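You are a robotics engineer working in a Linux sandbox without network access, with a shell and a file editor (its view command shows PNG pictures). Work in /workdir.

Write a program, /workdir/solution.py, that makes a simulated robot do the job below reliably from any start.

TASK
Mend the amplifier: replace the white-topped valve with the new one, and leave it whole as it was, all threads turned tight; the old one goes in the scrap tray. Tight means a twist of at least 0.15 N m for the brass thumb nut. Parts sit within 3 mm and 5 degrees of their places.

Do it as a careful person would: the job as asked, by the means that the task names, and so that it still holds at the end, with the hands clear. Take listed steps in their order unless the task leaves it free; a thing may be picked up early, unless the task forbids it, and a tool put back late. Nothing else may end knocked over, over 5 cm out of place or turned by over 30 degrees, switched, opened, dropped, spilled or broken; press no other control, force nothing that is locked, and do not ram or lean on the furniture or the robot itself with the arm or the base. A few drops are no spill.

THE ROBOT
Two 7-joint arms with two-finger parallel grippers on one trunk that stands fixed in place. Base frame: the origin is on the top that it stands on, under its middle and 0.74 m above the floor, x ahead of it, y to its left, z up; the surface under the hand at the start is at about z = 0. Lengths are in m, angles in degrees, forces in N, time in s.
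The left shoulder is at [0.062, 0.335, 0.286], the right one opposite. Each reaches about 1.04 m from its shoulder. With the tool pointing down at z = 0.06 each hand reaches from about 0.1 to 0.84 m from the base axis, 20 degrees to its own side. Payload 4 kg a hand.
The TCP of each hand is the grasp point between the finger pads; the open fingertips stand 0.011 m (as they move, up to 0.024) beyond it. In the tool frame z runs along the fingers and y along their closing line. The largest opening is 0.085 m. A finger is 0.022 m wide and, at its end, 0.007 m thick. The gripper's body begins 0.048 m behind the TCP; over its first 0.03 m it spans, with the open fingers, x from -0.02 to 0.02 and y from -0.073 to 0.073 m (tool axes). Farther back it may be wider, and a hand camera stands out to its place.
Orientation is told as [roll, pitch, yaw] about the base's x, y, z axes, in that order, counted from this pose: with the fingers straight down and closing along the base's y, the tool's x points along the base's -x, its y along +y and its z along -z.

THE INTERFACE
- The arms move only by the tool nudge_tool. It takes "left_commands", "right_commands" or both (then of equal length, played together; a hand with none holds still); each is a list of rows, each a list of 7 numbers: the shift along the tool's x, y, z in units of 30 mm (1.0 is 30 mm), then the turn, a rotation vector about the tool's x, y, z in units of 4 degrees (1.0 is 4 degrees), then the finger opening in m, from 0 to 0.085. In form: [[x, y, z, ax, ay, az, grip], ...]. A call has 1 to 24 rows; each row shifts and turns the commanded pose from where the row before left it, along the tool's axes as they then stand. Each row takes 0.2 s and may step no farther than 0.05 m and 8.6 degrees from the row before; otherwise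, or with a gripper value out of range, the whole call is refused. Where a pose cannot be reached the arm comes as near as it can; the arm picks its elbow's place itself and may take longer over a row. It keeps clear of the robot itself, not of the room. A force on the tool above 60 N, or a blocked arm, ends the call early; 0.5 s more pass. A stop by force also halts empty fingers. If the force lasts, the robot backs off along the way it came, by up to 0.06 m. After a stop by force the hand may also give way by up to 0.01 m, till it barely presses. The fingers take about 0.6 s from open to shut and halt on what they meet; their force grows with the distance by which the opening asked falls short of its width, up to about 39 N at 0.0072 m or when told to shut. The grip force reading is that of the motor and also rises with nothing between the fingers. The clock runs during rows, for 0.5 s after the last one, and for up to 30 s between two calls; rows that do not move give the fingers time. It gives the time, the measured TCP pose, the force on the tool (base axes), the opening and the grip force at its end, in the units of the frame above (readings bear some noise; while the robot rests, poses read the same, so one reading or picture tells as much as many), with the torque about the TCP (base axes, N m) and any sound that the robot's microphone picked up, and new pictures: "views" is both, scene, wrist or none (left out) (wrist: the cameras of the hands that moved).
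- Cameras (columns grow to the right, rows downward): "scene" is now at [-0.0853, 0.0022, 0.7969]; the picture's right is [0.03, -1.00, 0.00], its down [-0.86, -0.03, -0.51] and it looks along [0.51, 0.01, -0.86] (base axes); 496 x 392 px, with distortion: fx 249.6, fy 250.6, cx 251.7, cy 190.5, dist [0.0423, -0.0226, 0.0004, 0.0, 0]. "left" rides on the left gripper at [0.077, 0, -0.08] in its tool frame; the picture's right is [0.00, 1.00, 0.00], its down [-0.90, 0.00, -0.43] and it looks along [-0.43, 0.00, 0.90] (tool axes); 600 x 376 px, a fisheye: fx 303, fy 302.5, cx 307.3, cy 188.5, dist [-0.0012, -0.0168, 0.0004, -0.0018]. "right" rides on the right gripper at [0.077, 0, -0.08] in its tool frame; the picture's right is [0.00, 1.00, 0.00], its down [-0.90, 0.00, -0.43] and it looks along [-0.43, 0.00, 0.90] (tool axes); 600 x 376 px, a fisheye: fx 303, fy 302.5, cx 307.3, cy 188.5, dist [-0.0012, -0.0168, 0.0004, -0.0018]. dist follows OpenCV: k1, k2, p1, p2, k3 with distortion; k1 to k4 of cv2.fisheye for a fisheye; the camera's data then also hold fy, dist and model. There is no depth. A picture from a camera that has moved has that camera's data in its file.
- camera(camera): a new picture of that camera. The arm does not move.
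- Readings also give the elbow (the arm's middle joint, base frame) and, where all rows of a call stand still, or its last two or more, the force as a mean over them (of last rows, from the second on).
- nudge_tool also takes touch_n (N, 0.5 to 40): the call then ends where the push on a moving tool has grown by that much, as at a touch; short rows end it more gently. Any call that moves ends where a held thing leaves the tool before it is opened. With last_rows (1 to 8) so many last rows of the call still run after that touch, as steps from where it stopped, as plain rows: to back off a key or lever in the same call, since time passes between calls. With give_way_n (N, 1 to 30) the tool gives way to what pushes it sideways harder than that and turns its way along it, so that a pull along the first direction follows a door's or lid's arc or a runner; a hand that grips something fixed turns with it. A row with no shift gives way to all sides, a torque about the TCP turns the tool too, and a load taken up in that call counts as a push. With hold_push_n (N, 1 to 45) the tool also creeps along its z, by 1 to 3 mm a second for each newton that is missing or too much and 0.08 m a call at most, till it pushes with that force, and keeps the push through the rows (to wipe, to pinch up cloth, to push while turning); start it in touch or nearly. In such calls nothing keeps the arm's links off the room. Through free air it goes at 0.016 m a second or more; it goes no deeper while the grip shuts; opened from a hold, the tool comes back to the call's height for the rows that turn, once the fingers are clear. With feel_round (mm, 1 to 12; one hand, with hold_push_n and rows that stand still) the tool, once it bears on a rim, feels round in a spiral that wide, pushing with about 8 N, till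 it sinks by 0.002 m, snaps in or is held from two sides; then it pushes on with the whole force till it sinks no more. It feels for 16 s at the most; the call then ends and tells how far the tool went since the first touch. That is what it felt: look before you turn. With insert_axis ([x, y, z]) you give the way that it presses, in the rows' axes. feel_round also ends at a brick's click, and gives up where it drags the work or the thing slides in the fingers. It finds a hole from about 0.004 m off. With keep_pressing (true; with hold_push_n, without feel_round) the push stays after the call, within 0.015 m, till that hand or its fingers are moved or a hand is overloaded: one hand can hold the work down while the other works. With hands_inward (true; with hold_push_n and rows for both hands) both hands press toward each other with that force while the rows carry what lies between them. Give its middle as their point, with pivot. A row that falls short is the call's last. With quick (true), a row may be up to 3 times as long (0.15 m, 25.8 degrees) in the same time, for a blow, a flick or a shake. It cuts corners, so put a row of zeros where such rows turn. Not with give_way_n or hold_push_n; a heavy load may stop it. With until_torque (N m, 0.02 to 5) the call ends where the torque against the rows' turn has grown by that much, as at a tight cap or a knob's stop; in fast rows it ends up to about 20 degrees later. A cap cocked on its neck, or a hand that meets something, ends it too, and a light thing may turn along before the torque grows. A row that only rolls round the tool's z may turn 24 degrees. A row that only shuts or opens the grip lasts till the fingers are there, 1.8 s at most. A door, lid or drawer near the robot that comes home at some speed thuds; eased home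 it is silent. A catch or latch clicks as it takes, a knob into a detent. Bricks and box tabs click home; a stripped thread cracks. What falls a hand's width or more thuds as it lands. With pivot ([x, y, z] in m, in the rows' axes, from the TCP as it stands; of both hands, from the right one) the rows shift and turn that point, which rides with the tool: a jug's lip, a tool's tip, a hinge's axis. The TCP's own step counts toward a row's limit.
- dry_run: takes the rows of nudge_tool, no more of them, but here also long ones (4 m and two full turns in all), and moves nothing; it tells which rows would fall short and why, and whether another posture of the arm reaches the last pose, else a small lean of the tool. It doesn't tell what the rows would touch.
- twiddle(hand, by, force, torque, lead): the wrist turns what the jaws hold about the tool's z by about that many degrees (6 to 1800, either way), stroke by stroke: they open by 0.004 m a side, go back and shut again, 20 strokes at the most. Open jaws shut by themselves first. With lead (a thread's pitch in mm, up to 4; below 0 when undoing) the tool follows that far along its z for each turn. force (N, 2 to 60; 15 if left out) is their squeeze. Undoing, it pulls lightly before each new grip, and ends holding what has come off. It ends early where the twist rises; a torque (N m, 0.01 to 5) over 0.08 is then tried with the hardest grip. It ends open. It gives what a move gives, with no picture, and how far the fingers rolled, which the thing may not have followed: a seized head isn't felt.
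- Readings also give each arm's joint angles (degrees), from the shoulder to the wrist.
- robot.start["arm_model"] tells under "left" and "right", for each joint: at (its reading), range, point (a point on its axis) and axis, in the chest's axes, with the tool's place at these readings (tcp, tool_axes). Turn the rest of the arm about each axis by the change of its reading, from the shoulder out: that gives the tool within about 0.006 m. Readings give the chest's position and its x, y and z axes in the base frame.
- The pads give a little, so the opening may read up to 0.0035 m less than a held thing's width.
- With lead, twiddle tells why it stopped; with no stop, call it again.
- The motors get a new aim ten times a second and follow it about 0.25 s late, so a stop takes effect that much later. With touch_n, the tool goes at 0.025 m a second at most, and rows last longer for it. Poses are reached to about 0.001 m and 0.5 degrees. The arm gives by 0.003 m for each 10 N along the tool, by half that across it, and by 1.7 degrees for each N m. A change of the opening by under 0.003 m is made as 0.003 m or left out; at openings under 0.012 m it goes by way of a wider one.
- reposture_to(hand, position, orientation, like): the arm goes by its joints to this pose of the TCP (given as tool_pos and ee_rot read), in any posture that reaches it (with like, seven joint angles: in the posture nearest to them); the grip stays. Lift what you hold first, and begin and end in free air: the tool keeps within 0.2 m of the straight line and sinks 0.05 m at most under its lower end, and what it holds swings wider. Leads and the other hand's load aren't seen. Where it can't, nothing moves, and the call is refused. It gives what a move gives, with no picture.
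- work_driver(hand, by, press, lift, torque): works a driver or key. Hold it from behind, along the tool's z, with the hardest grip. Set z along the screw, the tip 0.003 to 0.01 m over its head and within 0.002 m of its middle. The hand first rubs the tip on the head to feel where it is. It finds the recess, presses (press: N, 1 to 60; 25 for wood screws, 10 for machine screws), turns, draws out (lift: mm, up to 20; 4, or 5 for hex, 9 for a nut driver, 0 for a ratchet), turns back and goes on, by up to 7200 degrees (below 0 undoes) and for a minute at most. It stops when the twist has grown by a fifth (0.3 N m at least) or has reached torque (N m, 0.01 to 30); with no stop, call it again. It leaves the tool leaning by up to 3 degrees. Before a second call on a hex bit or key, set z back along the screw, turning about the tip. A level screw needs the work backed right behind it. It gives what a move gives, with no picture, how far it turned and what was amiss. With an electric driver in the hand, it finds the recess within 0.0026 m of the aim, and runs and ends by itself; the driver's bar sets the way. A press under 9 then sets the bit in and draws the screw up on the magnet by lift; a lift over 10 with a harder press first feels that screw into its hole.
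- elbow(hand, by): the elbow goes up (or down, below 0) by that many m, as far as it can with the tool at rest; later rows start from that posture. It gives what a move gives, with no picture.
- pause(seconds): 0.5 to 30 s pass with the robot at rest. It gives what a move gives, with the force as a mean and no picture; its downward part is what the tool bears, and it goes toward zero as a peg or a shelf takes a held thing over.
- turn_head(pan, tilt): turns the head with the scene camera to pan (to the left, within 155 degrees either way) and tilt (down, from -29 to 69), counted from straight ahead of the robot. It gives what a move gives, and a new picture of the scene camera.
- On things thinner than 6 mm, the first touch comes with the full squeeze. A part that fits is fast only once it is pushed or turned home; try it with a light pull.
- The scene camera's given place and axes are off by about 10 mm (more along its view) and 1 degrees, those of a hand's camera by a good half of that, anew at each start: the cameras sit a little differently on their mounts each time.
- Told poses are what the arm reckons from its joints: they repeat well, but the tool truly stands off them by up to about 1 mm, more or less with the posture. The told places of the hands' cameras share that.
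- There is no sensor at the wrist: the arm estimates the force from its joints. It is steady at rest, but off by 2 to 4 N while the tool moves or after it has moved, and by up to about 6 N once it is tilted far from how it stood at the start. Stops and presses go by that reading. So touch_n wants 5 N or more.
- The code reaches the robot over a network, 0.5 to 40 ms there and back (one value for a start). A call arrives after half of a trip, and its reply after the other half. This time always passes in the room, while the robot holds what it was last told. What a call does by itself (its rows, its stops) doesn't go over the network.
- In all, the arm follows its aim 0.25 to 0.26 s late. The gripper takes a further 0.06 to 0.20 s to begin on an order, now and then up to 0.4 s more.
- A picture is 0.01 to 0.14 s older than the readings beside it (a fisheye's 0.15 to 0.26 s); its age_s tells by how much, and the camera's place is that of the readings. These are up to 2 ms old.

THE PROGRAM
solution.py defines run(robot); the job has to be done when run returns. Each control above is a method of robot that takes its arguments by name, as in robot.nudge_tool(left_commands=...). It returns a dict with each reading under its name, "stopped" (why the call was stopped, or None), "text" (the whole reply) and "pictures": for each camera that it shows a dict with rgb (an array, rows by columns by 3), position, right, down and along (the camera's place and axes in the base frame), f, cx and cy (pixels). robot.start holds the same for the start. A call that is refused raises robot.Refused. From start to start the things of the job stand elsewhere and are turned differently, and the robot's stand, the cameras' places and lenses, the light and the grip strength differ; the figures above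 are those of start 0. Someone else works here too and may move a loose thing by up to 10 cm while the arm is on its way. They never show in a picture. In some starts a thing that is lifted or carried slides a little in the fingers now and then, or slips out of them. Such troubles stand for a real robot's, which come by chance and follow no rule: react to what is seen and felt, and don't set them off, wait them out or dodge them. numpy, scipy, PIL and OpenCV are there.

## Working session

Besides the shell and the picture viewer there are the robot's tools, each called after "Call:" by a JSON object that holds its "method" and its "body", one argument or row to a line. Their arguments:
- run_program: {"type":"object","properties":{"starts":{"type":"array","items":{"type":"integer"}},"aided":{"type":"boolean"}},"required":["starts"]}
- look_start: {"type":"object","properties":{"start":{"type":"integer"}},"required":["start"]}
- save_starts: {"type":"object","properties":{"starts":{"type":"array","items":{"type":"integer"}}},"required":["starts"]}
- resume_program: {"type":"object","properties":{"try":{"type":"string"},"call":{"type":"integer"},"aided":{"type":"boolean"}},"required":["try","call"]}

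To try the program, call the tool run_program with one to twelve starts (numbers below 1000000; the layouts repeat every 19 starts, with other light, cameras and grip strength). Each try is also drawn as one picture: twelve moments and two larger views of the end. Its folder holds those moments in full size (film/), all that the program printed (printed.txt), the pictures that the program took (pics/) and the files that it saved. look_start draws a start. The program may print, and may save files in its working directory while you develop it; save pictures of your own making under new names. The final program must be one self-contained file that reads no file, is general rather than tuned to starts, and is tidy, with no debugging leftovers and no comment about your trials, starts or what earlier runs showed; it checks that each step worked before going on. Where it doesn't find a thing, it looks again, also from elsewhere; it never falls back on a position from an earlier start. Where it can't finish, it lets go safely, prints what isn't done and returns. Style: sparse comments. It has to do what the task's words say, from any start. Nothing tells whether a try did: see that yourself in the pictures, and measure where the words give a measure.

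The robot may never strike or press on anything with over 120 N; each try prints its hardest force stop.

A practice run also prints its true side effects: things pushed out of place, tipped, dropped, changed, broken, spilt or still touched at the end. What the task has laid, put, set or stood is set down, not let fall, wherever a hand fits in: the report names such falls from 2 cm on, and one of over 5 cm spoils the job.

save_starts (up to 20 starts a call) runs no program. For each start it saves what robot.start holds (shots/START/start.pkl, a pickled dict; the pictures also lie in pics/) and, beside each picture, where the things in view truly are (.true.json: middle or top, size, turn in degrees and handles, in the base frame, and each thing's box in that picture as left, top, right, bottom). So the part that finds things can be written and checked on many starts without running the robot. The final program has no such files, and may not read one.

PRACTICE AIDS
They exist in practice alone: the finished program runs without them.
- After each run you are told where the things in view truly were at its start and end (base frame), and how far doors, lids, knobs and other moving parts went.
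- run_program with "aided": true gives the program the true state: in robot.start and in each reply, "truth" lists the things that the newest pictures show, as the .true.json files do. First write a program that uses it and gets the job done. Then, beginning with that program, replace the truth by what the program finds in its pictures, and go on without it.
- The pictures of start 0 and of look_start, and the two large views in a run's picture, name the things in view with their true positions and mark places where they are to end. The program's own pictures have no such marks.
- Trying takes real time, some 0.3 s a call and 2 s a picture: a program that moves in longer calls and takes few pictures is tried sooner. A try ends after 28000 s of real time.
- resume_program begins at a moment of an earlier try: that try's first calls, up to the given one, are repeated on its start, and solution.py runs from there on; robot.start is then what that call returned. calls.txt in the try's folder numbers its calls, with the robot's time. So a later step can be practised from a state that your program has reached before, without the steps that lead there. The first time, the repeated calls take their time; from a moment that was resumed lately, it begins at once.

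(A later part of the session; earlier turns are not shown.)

```bash
cd /workdir && sed -n 1,640p solution.py
```

```text
import copy
import functools
import itertools
from collections import namedtuple

import cv2
import numpy as np
from scipy.spatial.transform import Rotation as Rot

X, Y, UP = np.eye(3)
RANDOM = np.random.default_rng(0)


# ---------------------------------------------------------------- geometry

def unit(v):
    return v / np.linalg.norm(v, axis=-1, keepdims=True)


def rot(axis, deg):
    return Rot.from_rotvec(np.asarray(axis, float) * np.radians(deg)).as_matrix()


def wrap(deg, period=360.0):
    return (deg + period / 2) % period - period / 2


def apart(a, b):
    return np.linalg.norm((a - b)[:2])


def heading(v):
    return np.degrees(np.arctan2(v[1], v[0]))


def axes(z, x):
    """The rotation with the given z axis whose x axis is nearest to x."""
    z = unit(np.asarray(z, float))
    y = unit(np.cross(z, x))
    return np.column_stack([np.cross(y, z), y, z])


def box(xs, ys, zs):
    return np.array([[x, y, z] for x in xs for y in ys for z in zs])


def lathe(*rings):
    a = np.linspace(0, 2 * np.pi, 36, endpoint=False)
    return np.vstack([np.column_stack([r * np.cos(a), r * np.sin(a), np.full_like(a, h)]) for h, r in rings])


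def lattice(corners, step):
    low, high = corners.min(0), corners.max(0)
    return box(*(np.linspace(a, b, int(np.ceil((b - a) / step)) + 1) for a, b in zip(low, high)))


def finger_boxes(gap):
    """Boxes round both fingers, in the tool's frame."""
    half = gap / 2
    tip = 0.011 + 0.013 * np.sqrt(min(1.0, max(0.085 - gap, 0.0) / 0.053))
    spans = ((0.011, 0.008, tip, tip - 0.012),
             (0.011, 0.015, tip - 0.012, tip - 0.04),
             (0.02, 0.014, tip - 0.04, -0.06),
             (0.014, 0.031, tip - 0.04, tip - 0.06),
             (0.014, min(0.042, 0.073 - half), tip - 0.06, -0.06))
    return [box((-w, w), (s * half, s * (half + t)), (a, b)) for s in (-1, 1) for w, t, a, b in spans]


PALM = box((-0.02, 0.02), (-0.06, 0.06), (-0.048, -0.078))


# ---------------------------------------------------------------- colours

def ramp(x, zero, one):
    return np.clip((x - zero) / (one - zero), 0, 1)


def light(c):
    return c.mean(-1)


def ratio(c, a, b):
    return np.log((c[..., a] + 8) / (c[..., b] + 8))


def is_board(c):
    return ramp(ratio(c, 2, 0), 0.0, 0.12) * ramp(light(c), 190, 160)


def is_wood(c):
    return ramp(ratio(c, 1, 2), 0.14, 0.22) * ramp(light(c), 45, 65)


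def is_red(c):
    return ramp(ratio(c, 0, 1), 0.22, 0.35) * ramp(ratio(c, 1, 2), 0.3, 0.2)


def is_brass(c):
    glare = ramp(c[..., :2].min(-1), 240, 250)
    return np.maximum(ramp(ratio(c, 1, 2), 0.38, 0.52) * ramp(c[..., 0], 25, 45), glare)


def is_brass_or_white(c):
    return np.maximum(is_brass(c), ramp(light(c), 200, 220))


def is_part(c):
    return (1 - is_board(c)) * (1 - is_wood(c)) * (1 - is_red(c))


def is_ground(c):
    return 1 - is_part(c)


def is_dark(c):
    return is_part(c) * ramp(light(c), 110, 80)


def is_grey(c):
    return is_part(c) * ramp(light(c), 150, 125)


def is_lit(c):
    return ramp(light(c), 60, 80)


def is_anything(c):
    return np.ones(c.shape[:-1])


def unlike(test):
    return lambda c: 1 - test(c)


# ---------------------------------------------------------------- pictures

def sample(image, uv):
    flat = np.ascontiguousarray(uv.reshape(-1, 2), np.float32)
    n = len(flat)
    out = cv2.remap(image, np.resize(flat, (n // 1000 + 1, 1000, 2)), None, cv2.INTER_LINEAR)
    return out.reshape(-1, *image.shape[2:])[:n].reshape(*uv.shape[:-1], *image.shape[2:])


class Camera:
    """What is learnt of a camera: its offset from the told pose, and its colour balance."""

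    def __init__(self, gain=np.ones(3, np.float32), spread=0.006):
        self.mount, self.gain, self.spread = np.zeros(6), gain, spread


class View:
    def __init__(self, picture, camera):
        self.camera, self.raw = camera, picture['rgb'].astype(np.float32)
        self.told_R = np.column_stack([picture[k] for k in ('right', 'down', 'along')])
        self.told_t = np.array(picture['position'])
        self.f = np.array([picture['f'], picture.get('fy', picture['f'])])
        self.c = np.array([picture['cx'], picture['cy']])
        self.dist, self.fisheye = np.array(picture['dist']), picture.get('model') == 'fisheye'
        rows, columns = np.indices(self.raw.shape[:2])
        lens = np.hypot(columns - self.c[0], rows - self.c[1]) < self.f[0] * (1.05 if self.fisheye else 2.0)
        self.open = cv2.erode(lens.astype(np.uint8), np.ones((5, 5)), borderValue=0)

    @property
    def t(self):
        return self.told_t + self.told_R @ self.camera.mount[:3]

    @property
    def R(self):
        return self.told_R @ Rot.from_rotvec(self.camera.mount[3:]).as_matrix()

    def project(self, points):
        q = (points - self.t) @ self.R
        r = np.maximum(np.hypot(q[..., 0], q[..., 1]), 1e-9)
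        angle, k = np.arctan2(r, q[..., 2]), self.dist
        if self.fisheye:
            a = np.minimum(angle, 1.4) ** 2
            bent = angle * (1 + a * (k[0] + a * (k[1] + a * (k[2] + a * k[3]))))
        else:
            slope = np.tan(np.minimum(angle, 1.2))
            a = np.minimum(slope, 1.3) ** 2
            bent = slope * (1 + a * (k[0] + a * (k[1] + a * k[4])))
        return q[..., :2] * (bent / r)[..., None] * self.f + self.c

    def colour(self, uv):
        raw = sample(self.raw, uv)
        return raw * np.maximum(self.camera.gain, ramp(raw[..., 1:2], 200, 248))

    def shows(self, uv):
        return sample(self.open, uv) > 0

    def hide(self, points):
        ahead = points[unit(points - self.t) @ self.R[:, 2] > 0.15]
        if len(ahead):
            hull = cv2.convexHull(np.round(self.project(ahead)).astype(np.int32))
            cv2.fillConvexPoly(self.open, hull, 0)
            cv2.polylines(self.open, [hull], True, 0, 5)

    def seen_from(self, p, R, camera):
        """The same picture told in the frame (p, R), with another camera's unknowns."""
        view = copy.copy(self)
        view.told_t, view.told_R, view.camera = (self.t - p) @ R, R.T @ self.R, camera
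        return view

    def without(self, things):
        view = copy.copy(self)
        view.open = self.open.copy()
        for thing in things:
            for part in thing.bulk:
                view.hide(thing.at(lattice(part, 0.025)))
        return view

    def hide_hand(self, p, R, gap):
        for part in finger_boxes(gap) + [PALM]:
            self.hide(p + lattice(part, 0.015) @ R.T)


def plan(views, likeness, centre, radius, cell):
    """Points of the level plane round centre, how like this the views show each, and whether any shows it."""
    s = np.arange(-radius, radius + cell / 2, cell)
    grid = centre + np.stack(np.meshgrid(s, s, [0.0], indexing='ij'), -1)[:, :, 0]
    uvs = [(view, view.project(grid)) for view in views]
    shown = sum(view.shows(uv) for view, uv in uvs)
    like = sum(likeness(view.colour(uv)) * view.shows(uv) for view, uv in uvs) / np.maximum(shown, 1)
    return grid, like.astype(np.float32), (shown > 0).astype(np.float32)


def locate(views, likeness, centre, radius, core, size, cell=0.002, step=10):
    """The best place and yaw for an oblong that is like this over its core and unlike it beyond its size."""
    reach = np.hypot(*size) / 2 + 0.012
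    grid, like, shown = plan(views, likeness, centre, radius + reach, cell)
    near = np.linalg.norm(grid - centre, axis=-1) <= radius
    s = np.arange(-int(reach / cell), int(reach / cell) + 1) * cell
    best = -1.0, centre, 0.0
    for yaw in np.arange(-90, 90, step):
        uv = np.abs(np.stack(np.meshgrid(s, s, indexing='ij'), -1) @ rot(UP, yaw)[:2, :2])
        inner = np.all(uv <= np.array(core) / 2, -1)
        ring = np.all(uv <= np.array(size) / 2 + 0.012, -1) & np.any(uv > np.array(size) / 2, -1)
        inside, outside = (cv2.filter2D(like, -1, k / k.sum()) / np.maximum(cv2.filter2D(shown, -1, k / k.sum()), least)
                           for k, least in ((inner, 0.75), (ring, 0.3)))
        score = near * (inside - outside)
        at = np.unravel_index(np.argmax(score), score.shape)
        if score[at] > best[0]:
            best = score[at], grid[at], yaw
    return best


# ---------------------------------------------------------------- outline fitting

def plain_tone(c):
    return c @ np.array([[1 / 3, 1, 0.5], [1 / 3, 0, -1], [1 / 3, -1, 0.5]], np.float32)


def shadeless_tone(c):
    return np.stack([light(c), 80 * ratio(c, 0, 2)], -1)


def brass_tone(c):
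    return np.stack([light(c), 60 * ratio(c, 1, 2)], -1)


class Solid:
    """A convex shape, with the tests for the colours just inside and just outside its outline."""

    def __init__(self, vertices, inner, outer, spacing, contrast=15, tone=plain_tone):
        self.vertices, self.spacing = vertices, spacing
        self.inner, self.outer, self.contrast, self.tone = inner, outer, contrast, tone

    def outline(self, eye):
        q = self.vertices - eye
        flat = q @ axes(q.mean(0), [0.6, 0.7, 0.01])
        flat = flat[:, :2] / np.maximum(flat[:, 2:], 1e-3)
        ring = self.vertices[cv2.convexHull(1000 * flat.astype(np.float32), returnPoints=False)[:, 0]]
        steps = np.roll(ring, -1, 0) - ring
        ends = np.cumsum(np.linalg.norm(steps, axis=1))
        s = np.arange(self.spacing / 2, ends[-1], self.spacing)
        i = np.searchsorted(ends, s)
        along = unit(steps[i])
        return ring[i] + steps[i] - along * (ends[i] - s)[:, None], along


class Thing:
    """A pose, with solids to see it by, boxes to keep clear of, and the ways in which a fit may move it."""

    def __init__(self, solids, p, R, free=(0, 1, 5), bulk=()):
        self.solids, self.p, self.R, self.free, self.bulk = solids, np.array(p, float), R, list(free), bulk

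    def at(self, local):
        return self.p + np.asarray(local) @ self.R.T

    def carried(self, p, R):
        return Thing(self.solids, p + R @ self.p, R @ self.R, self.free, self.bulk)

    def relative(self, p, R):
        return self.carried(-p @ R, R.T)

    def above(self, z):
        """What of an upright thing is higher than z."""
        cut = [-np.inf, -np.inf, z - self.p[2]]
        bulk = [np.maximum(part, cut) for part in self.bulk if part[:, 2].max() > cut[2]]
        return Thing([], self.p, self.R, bulk=bulk)

    def distance(self, points):
        local = (points - self.p) @ self.R
        out = np.array([np.maximum(b.min(0) - local, local - b.max(0)) for b in self.bulk])
        return (np.linalg.norm(np.maximum(out, 0), axis=-1) + np.minimum(out.max(-1), 0)).min(0)

    @property
    def middle(self):
        return self.at(self.bulk[0].mean(0))

    @property
    def yaw(self):
        return heading(self.R[:, 0])


class Post(Thing):
    """An upright part of the robot, from whose axis a hand has to keep that far."""

    def __init__(self, foot, keep_off):
        super().__init__([], np.r_[foot[:2], 0], np.eye(3), bulk=[box((-0.042, 0.042), (-0.042, 0.042), (0, 0.34))])
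        self.keep_off = keep_off

    def distance(self, points):
        return np.linalg.norm((points - self.p)[:, :2], axis=1) - self.keep_off


SCALE = np.array([0.001] * 3 + [0.01] * 3)
CLOSE = 0.06


def edges(view, thing, solid, reach):
    """Outline points of the solid, with the picture's edges within reach of them and the normals there."""
    local, along = solid.outline((view.t - thing.p) @ thing.R)
    uv = view.project(thing.at(local))
    tangent = unit(view.project(thing.at(local + 1e-4 * along)) - uv)
    normal = tangent[:, ::-1] * [1, -1]
    s = np.arange(-reach - 3, reach + 3.1, 0.5)
    strip = uv[:, None] + normal[:, None] * s[:, None]
    c = sum(view.colour(strip + k * tangent[:, None]) for k in (-1, 0, 1)) / 3
    tone = solid.tone(c)
    step = np.linalg.norm(tone[:, 3:-7] + tone[:, 4:-6] - tone[:, 6:-4] - tone[:, 7:-3], axis=-1) / 2
    a, b, d = step[:, :-2], step[:, 1:-1], step[:, 2:]
    fitting = (solid.inner(c[:, 1:-11]) > 0.5) & (solid.outer(c[:, 11:-1]) > 0.5) & view.shows(strip[:, 6:-6])
    strength = b * fitting * (b >= a) * (b >= d)
    best = np.arange(len(uv)), np.argmax(strength, 1)
    shift = s[6 + best[1]] + 0.25 * (d - a)[best] / np.maximum((2 * b - a - d)[best], 1e-3)
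    ok = strength[best] > solid.contrast
    return local[ok], (uv + normal * shift[:, None])[ok], normal[ok]


def fit(views, things, reaches=(8, 4, 2.5, 2.5), camera=None):
    """Moves the things, and the camera if given, onto the edges; returns how many edge points bear out each solid."""
    def misses(step):
        rest = step
        for t, (p, R) in zip(things, poses):
            d = np.zeros(6)
            d[t.free], rest = rest[:len(t.free)] * SCALE[t.free], rest[len(t.free):]
            t.p, t.R = p + d[:3], Rot.from_rotvec(d[3:]).as_matrix() @ R
        if camera:
            camera.mount = mount + rest * SCALE
        gaps = [np.sum((v.project(t.at(local)) - found) * normal, 1) for v, t, _, local, found, normal in marks]
        return np.concatenate(gaps + ([camera.mount / camera.spread] if camera else []))

    count = sum(len(t.free) for t in things) + 6 * bool(camera)
    for reach in reaches:
        marks = [(v, t, s, *edges(v, t, s, reach)) for v in views for t in things for s in t.solids]
        poses, mount = [(t.p, t.R) for t in things], camera and camera.mount
        n = sum(len(mark[3]) for mark in marks)
        miss, step = misses(np.zeros(count)), np.zeros(count)
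        slopes = np.column_stack([(misses(0.01 * e) - miss) / 0.01 for e in np.eye(count)])
        weight = np.full(len(miss), 0.2)
        for width in np.geomspace(reach, reach / 5, 8):
            weight[:n] = 1 / (1 + ((miss + slopes @ step)[:n] / width) ** 2)
            weighed = slopes.T * weight
            step = -np.linalg.solve(weighed @ slopes + 0.05 * np.eye(count), weighed @ miss)
        near = iter(np.abs(misses(step)) < 1)
    support = {s: 0 for t in things for s in t.solids}
    for _, _, solid, local, _, _ in marks:
        support[solid] += sum(int(next(near)) for _ in local)
    return support


def borne_out(views, thing):
    """The share of the thing's outline, as far as it is in view, that lies on edges of the pictures."""
    found = shown = 0
    for view in views:
        outline = np.vstack([solid.outline((view.t - thing.p) @ thing.R)[0] for solid in thing.solids])
        shown += max(view.shows(view.project(thing.at(outline))).sum(), len(outline) / 3)
        found += sum(len(edges(view, thing, solid, 1.5)[0]) for solid in thing.solids)
    return found / shown


def best_borne_out(views, options, near, least):
    """The likeliest of the options, or None; less is asked of one far from where the cameras looked."""
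    best = max(options, key=lambda thing: borne_out(views, thing), default=None)
    return best if best and borne_out(views, best) > least * (1 if apart(best.middle, near) < CLOSE else 0.6) else None


def fits_round(views, guesses, spread):
    """Fits begun at each guess and on all sides of it."""
    shifts = box((0, -spread, spread), (0, -spread, spread), (0,))
    options = [guess.carried(shift, np.eye(3)) for guess in guesses if guess for shift in shifts]
    for thing in options:
        fit(views, [thing], (8, 5, 3, 2.5))
    return options


# ---------------------------------------------------------------- the things of the job

BOARD_TOP, CHASSIS_TOP, PLATE_TOP, CAGE_TOP, STUD_TOP = 0.009, 0.065, 0.069, 0.145, 0.159
TRAY_FLOOR, TRAY_RIM = 0.013, 0.033
NUT_WIDTH, NUT_HEIGHT, NUT_PITCH, NUT_TURNS = 0.0252, 0.013, 0.0008, 6.0
CAGE_WIDTH, CAGE_LENGTH, CAGE_HEIGHT, SLOT_PITCH = 0.05, 0.118, 0.08, 0.0072
CAGE_HALF = np.array([CAGE_WIDTH, CAGE_LENGTH, CAGE_HEIGHT]) / 2
BASE_WIDTH, GLASS_WIDTH, VALVE_LENGTH, VALVE_MIDDLE, VALVE_SEAT = 0.032, 0.0287, 0.083, 0.04, 0.055
SOCKETS = -0.034 * Y, 0.034 * Y

BOARD = Solid(box((-0.13, 0.13), (-0.28, 0.28), (0, BOARD_TOP)), is_board, is_wood, 0.012)
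CHASSIS = Solid(box((-0.0415, 0.1096), (-0.116, 0.116), (0.02, CHASSIS_TOP)), is_red, is_board, 0.006)
PANEL = Solid(box((-0.0415, -0.02), (-0.105, 0.105), (0.056,)), is_red, is_wood, 0.008)
NUT = Solid(lathe((NUT_HEIGHT, 0.0124)), is_brass, is_anything, 0.002, 30)
NUT_FACE = Solid(NUT.vertices, is_brass_or_white, is_anything, 0.002, 8, brass_tone)
NUT_BODY = Solid(lathe((0, 0.0124), (NUT_HEIGHT, 0.0124)), is_brass_or_white, unlike(is_brass), 0.002, 8, brass_tone)
CAGE = Solid(box((-1, 1), (-1, 1), (0, 2)) * CAGE_HALF, is_grey, unlike(is_grey), 0.003, 10)
LID = Solid(CAGE.vertices[1::2], is_grey, is_anything, 0.003, 10)
TRAY = Solid(box((-0.0435, 0.0435), (-0.061, 0.061), (TRAY_RIM,)), is_anything, is_ground, 0.004, 25)
DOME = [(0.0687 + 0.0143 * np.sin(a), 0.0143 * np.cos(a)) for a in np.linspace(0, 1.5, 6)]
BASE = Solid(lathe((0.014, 0.016), (0.034, 0.016)), is_dark, is_ground, 0.0015, 7, shadeless_tone)
PINS = Solid(lathe((0.003, 0.0098), (0.014, 0.0098)), is_part, is_ground, 0.002, 7, shadeless_tone)
GLASS = Solid(lathe((0.034, 0.0143), *DOME), unlike(is_board), is_ground, 0.002, 7, shadeless_tone)
RAISED_BASE = Solid(BASE.vertices, unlike(is_lit), is_lit, 0.001, 20)
SPIGOT = Solid(lathe((0, 0.003), (0.002, 0.004), (0.014, 0.004)), unlike(is_lit), is_lit, 0.001, 20)
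KEY_STRIPE = np.linspace((0.018, 0.016), (0.031, 0.016), 8)
SOCKET_MARK = np.linspace((0.014, 0.0172), (0.014, 0.0205), 8)

Face = namedtuple('Face', 'normal across slots plain')


def lid_face(normal):
    slots = box((-0.01, 0, 0.01), np.outer((-1, 1), 0.016 + SLOT_PITCH * np.arange(6)).ravel(), (CAGE_HEIGHT,))
    return Face(normal, Y, slots, box((-0.014, -0.008, 0.008, 0.014), np.linspace(-0.008, 0.008, 6), (CAGE_HEIGHT,)))


def wall_face(yaw):
    R, (out, n) = rot(UP, yaw), (CAGE_LENGTH / 2, 2) if yaw % 180 else (CAGE_WIDTH / 2, 7)
    slots, plain = (box((out,), SLOT_PITCH * np.arange(-n, n + 1), zs) for zs in ((0.02, 0.04, 0.06), (0.005, 0.075)))
    return Face(R[:, 0], R[:, 1], slots @ R.T, plain @ R.T)


CAGE_FACES = [lid_face(UP), lid_face(-UP)] + [wall_face(yaw) for yaw in (0, 90, 180, 270)]
CAGE_EDGES = np.vstack([np.roll(box((-1, 1), (-1, 1), (-0.9, -0.3, 0.3, 0.9)), k, 1) for k in range(3)])


def new_board(p, yaw):
    return Thing([BOARD], np.r_[p[:2], 0], rot(UP, yaw), bulk=[BOARD.vertices])


def new_amplifier(p, yaw):
    """Its origin is under the stud and its x axis points away from the knobs."""
    return Thing([CHASSIS, PANEL], np.r_[p[:2], 0], rot(UP, yaw),
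                 bulk=[box((-0.053, 0.11), (-0.115, 0.115), (0, CHASSIS_TOP)),
                       box((-0.022, 0.022), (-0.057, 0.057), (0, PLATE_TOP)),
                       box((-0.003, 0.003), (-0.003, 0.003), (0, STUD_TOP)),
                       box((0.056, 0.088), (0.027, 0.093), (0, 0.124)),
                       box((0.046, 0.098), (0.036, 0.084), (0, 0.115)),
                       box((0.057, 0.087), (-0.057, -0.003), (0, 0.11)),
                       box((0.046, 0.098), (-0.05, -0.01), (0, 0.103)),
                       box((0.06, 0.082), (-0.101, -0.079), (0, 0.114))])


def new_nut(p, solid=NUT):
    return Thing([solid], p, np.eye(3), (0, 1), [NUT_BODY.vertices])


def nut_on_rim(p, yaw):
    R = axes(rot(UP, yaw) @ X, UP)
    return Thing([NUT_BODY], p + NUT_WIDTH / 2 * UP - NUT_HEIGHT / 2 * R[:, 2], R, bulk=[NUT_BODY.vertices])


def new_cage(p, yaw):
    return Thing([CAGE], p, rot(UP, yaw), bulk=[CAGE.vertices])


def tumbled_cage(middle, R):
    return Thing([CAGE], middle - CAGE_HEIGHT / 2 * R[:, 2], R, range(6), [CAGE.vertices])


def new_tray(p, yaw):
    return Thing([TRAY], np.r_[p[:2], 0], rot(UP, yaw), bulk=[box((-0.0425, 0.0425), (-0.06, 0.06), (0, TRAY_RIM))])


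def new_valve(p, R):
    """Its origin is the spigot's tip, its z axis points to the dome and its x axis to the key, once that is known."""
    return Thing([PINS, BASE, GLASS], p, R, range(6), [box((-0.0143, 0.0143), (-0.0143, 0.0143), (0, VALVE_LENGTH)),
                                                       box((-0.016, 0.016), (-0.016, 0.016), (0.014, 0.034))])


def balance(camera, views, board, band):
    """Sets the camera's gain from the colours that far inside and outside the board's edge."""
    def colour(out):
        ring = board.at(BOARD.outline(UP)[0] * (1 + out * (X + Y) / BOARD.vertices.max(0)))
        uvs = [(view, view.project(ring)) for view in views]
        return np.median(np.vstack([sample(view.raw, uv)[view.shows(uv)] for view, uv in uvs]), 0)

    camera.gain = np.float32([111.5, 110, 98.5]) / np.sqrt(colour(-band) * colour(band))


def floor_under(points, *things):
    """The height of the upright things' tops, or of the bench, at each point's place."""
    tops = [np.zeros(len(points))]
    for thing in things:
        local = (points - thing.p) @ thing.R
        for low, high in ((part.min(0), part.max(0)) for part in thing.bulk):
            within = np.all(((local > low - 0.001) & (local < high + 0.001))[:, :2], axis=1)
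            tops.append((thing.p[2] + high[2]) * within)
    return np.max(tops, 0)


def spot_board(view):
    def is_blue_or_red(c):
        return np.maximum(ramp(ratio(c, 2, 0), -0.2, -0.05) * ramp(light(c), 150, 120), is_red(c))

    ahead = np.array([0.35, 0, BOARD_TOP])
    score, p, yaw = locate([view], is_blue_or_red, ahead, 0.45, (0.25, 0.55), (0.285, 0.585), 0.006, 4)
    return new_board(p, yaw) if score > 0.55 else None


def spot_amplifier(view, near, yaw):
    centre = np.r_[near[:2], CHASSIS_TOP]
    score, p, found = locate([view], is_red, centre, 0.16, (0.15, 0.23), (0.154, 0.234), 0.003, 3)
    yaw += wrap(found - yaw, 180)
    return new_amplifier(p - rot(UP, yaw) @ X * 0.034, yaw) if score > 0.15 else None


def spot_nut(views, near, supports):
    """Fits it flat and on its rim, at each height where something is there to bear it."""
    best = 0.0, None, views
    for floor in {0.0} | {thing.p[2] + part[:, 2].max() for thing in supports for part in thing.bulk}:
        clear = [view.without([thing.above(floor + NUT_HEIGHT) for thing in supports]) for view in views]
        centre = np.r_[near[:2], floor + NUT_HEIGHT]
        for view in clear:
            score, p, _ = locate([view], is_brass, centre, 0.2, (0.014, 0.014), (0.034, 0.034), step=180)
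            p = np.r_[p[:2], floor]
            if score > 0.5 and floor in floor_under(p + box((-0.005, 0.005), (-0.005, 0.005), (0,)), *supports):
                guesses = [new_nut(p, NUT_FACE)] + [nut_on_rim(p, yaw) for yaw in (0, 60, 120)]
                for nut in fits_round(clear, guesses, 0.004):
                    best = max(best, (borne_out(clear, nut), nut, clear), key=lambda option: option[0])
    return best[1] and best_borne_out(best[2], [best[1]], near, 0.5)


def cage_guesses(views, near, others):
    """Boxes that fill the grey patches which the other things do not account for, climbed to from random poses."""
    def merit(places, turns, blur):
        total = 0
        frames = [places[:, None] + CAGE_EDGES * (CAGE_HALF + d) @ turns.swapaxes(1, 2)
                  for d in (-0.0005 - 0.001 * blur, 0.002 + 0.001 * blur)]
        for view, grey in zip(views, greys):
            grey = cv2.GaussianBlur(grey, (0, 0), blur)
            inner, outer = (sample(grey, view.project(frame)) for frame in frames)
            facing = (CAGE_EDGES * ((view.t - places)[:, None] @ turns) > CAGE_HALF) & (np.abs(CAGE_EDGES) == 1)
            total += inner.mean(1) - np.average(outer, 1, (facing.sum(2) == 1) + 1e-9)
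        return total

    greys = []
    for view in views:
        grey = is_grey(view.colour(np.indices(view.open.shape[::-1]).T))
        greys.append((view.open * (grey * view.without(others).open + grey - 1)).astype(np.float32))
    places = np.r_[near[:2], 0] + lattice(box((-0.22, 0.22), (-0.22, 0.22), (0.025, 0.16)), 0.01)
    filled = sum(sample(cv2.GaussianBlur(grey, (0, 0), 16), view.project(places)) for view, grey in zip(views, greys))
    places = places[RANDOM.choice(np.argsort(-filled)[:400], 6000)]
    turns = Rot.from_quat(RANDOM.normal(size=(6000, 4))).as_matrix()
    for keep, blur in ((200, 6), (100, 4), (40, 2.5), (12, 1.5)):
        best = np.argsort(-merit(places, turns, blur))[:keep]
        places, turns = places[best], turns[best]
        for _ in range(6):
            steps = RANDOM.normal(size=(12, keep, 6)) * np.linspace(0, blur, 12)[:, None, None]
            places = (places + 0.001 * steps[..., :3]).reshape(-1, 3)
            turns = Rot.from_rotvec(0.025 * steps[..., 3:].reshape(-1, 3)).as_matrix() @ np.tile(turns, (12, 1, 1))
            best = merit(places, turns, blur).reshape(12, keep).argmax(0) * keep + np.arange(keep)
            places, turns = places[best], turns[best]
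    return [tumbled_cage(*pose) for pose in zip(places, turns)]


def slotting(view, cage, face):
    """How squarely the view has that face, and how much more striped its slots are than its plain parts."""
    def stripes(points):
        uv = view.project(cage.at(points[:, None] + np.outer((-0.5, 0, 0.5), SLOT_PITCH * face.across)))
        return np.mean(np.abs(light(view.colour(uv)) @ [0.5, -1, 0.5]) * view.shows(uv).all(1)) + 2

    facing = unit(view.t - cage.at(face.slots.mean(0))) @ cage.R @ face.normal
    return max(facing, 0), np.log(stripes(face.slots) / stripes(face.plain))


def spot_cage(views, near, known, others, board):
    """However it lies: its slots tell it from other grey things, and its lid from its open side."""
    def lid_shows(cage):
        seen = [slotting(view, cage, CAGE_FACES[0]) for view in views]
        return sum(facing * (excess - 0.7) for facing, excess in seen) + 0.15 * cage.R[:, 2] @ known.R[:, 2]

    def slotted(cage):
        return max(np.prod(slotting(view, cage, face)) for view in views for face in CAGE_FACES)

    options = []
    for guess in cage_guesses(views, near, others) + [tumbled_cage(known.middle, known.R)]:
        fit(views, [guess], (5, 3, 2.5))
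        options.append(max((tumbled_cage(guess.middle, guess.R @ rot(X, turn)) for turn in (0, 180)), key=lid_shows))
    cage = max(options, key=lambda cage: borne_out(views, cage) + 0.2 * slotted(cage))
    upright = new_cage(np.r_[cage.middle[:2], floor_under(cage.middle[None], board)], cage.yaw)
    fit(views, [upright], (5, 3, 2.5))
    standing = cage.R[2, 2] > 0.99 and abs(cage.p[2] - upright.p[2]) < 0.005
    if standing and borne_out(views, upright) > borne_out(views, cage) - 0.1:
        cage = upright
    least = 1.2 if apart(cage.middle, near) < CLOSE else 0.7
    return best_borne_out(views, [cage], near, 0.35) if slotted(cage) > least else None


def is_seated(views, cage):
    """Whether the rim of the cage's lid shows at this place."""
    lid = Thing([LID], cage.p, cage.R, (0, 1, 2, 5))
    fit(views, [lid], (5, 3, 2.5))
    return borne_out(views, lid) > 0.37 and np.linalg.norm(lid.p - cage.p) < 0.006


def spot_tray(view, near):
    score, p, yaw = locate([view], is_part, np.r_[near[:2], 0.027], 0.25, (0.08, 0.115), (0.09, 0.125), 0.003, 5)
    return new_tray(p, yaw) if score > 0.45 else None


def settle(valve, ground):
    """Lays the valve down as it would rest on the ground, the bench or a step between them."""
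    h = np.r_[0.003, np.linspace(0.014, 0.074, 31)]
    radius = np.where(h < 0.01, 0.0098, np.where(h < 0.0341, 0.016, 0.0143))
    lowest = radius + floor_under(valve.at(h[:, None] * UP), ground)
    height, slope = min(((lowest - s * (h - VALVE_MIDDLE)).max(), s) for s in np.linspace(-0.3, 0.3, 61))
    middle = np.r_[valve.at(VALVE_MIDDLE * UP)[:2], height]
    valve.R = axes(unit(valve.R[:, 2] * [1, 1, 0]) + slope * UP, UP)
    valve.p = middle - VALVE_MIDDLE * valve.R[:, 2]


def surface(views, valve, points, normals):
```

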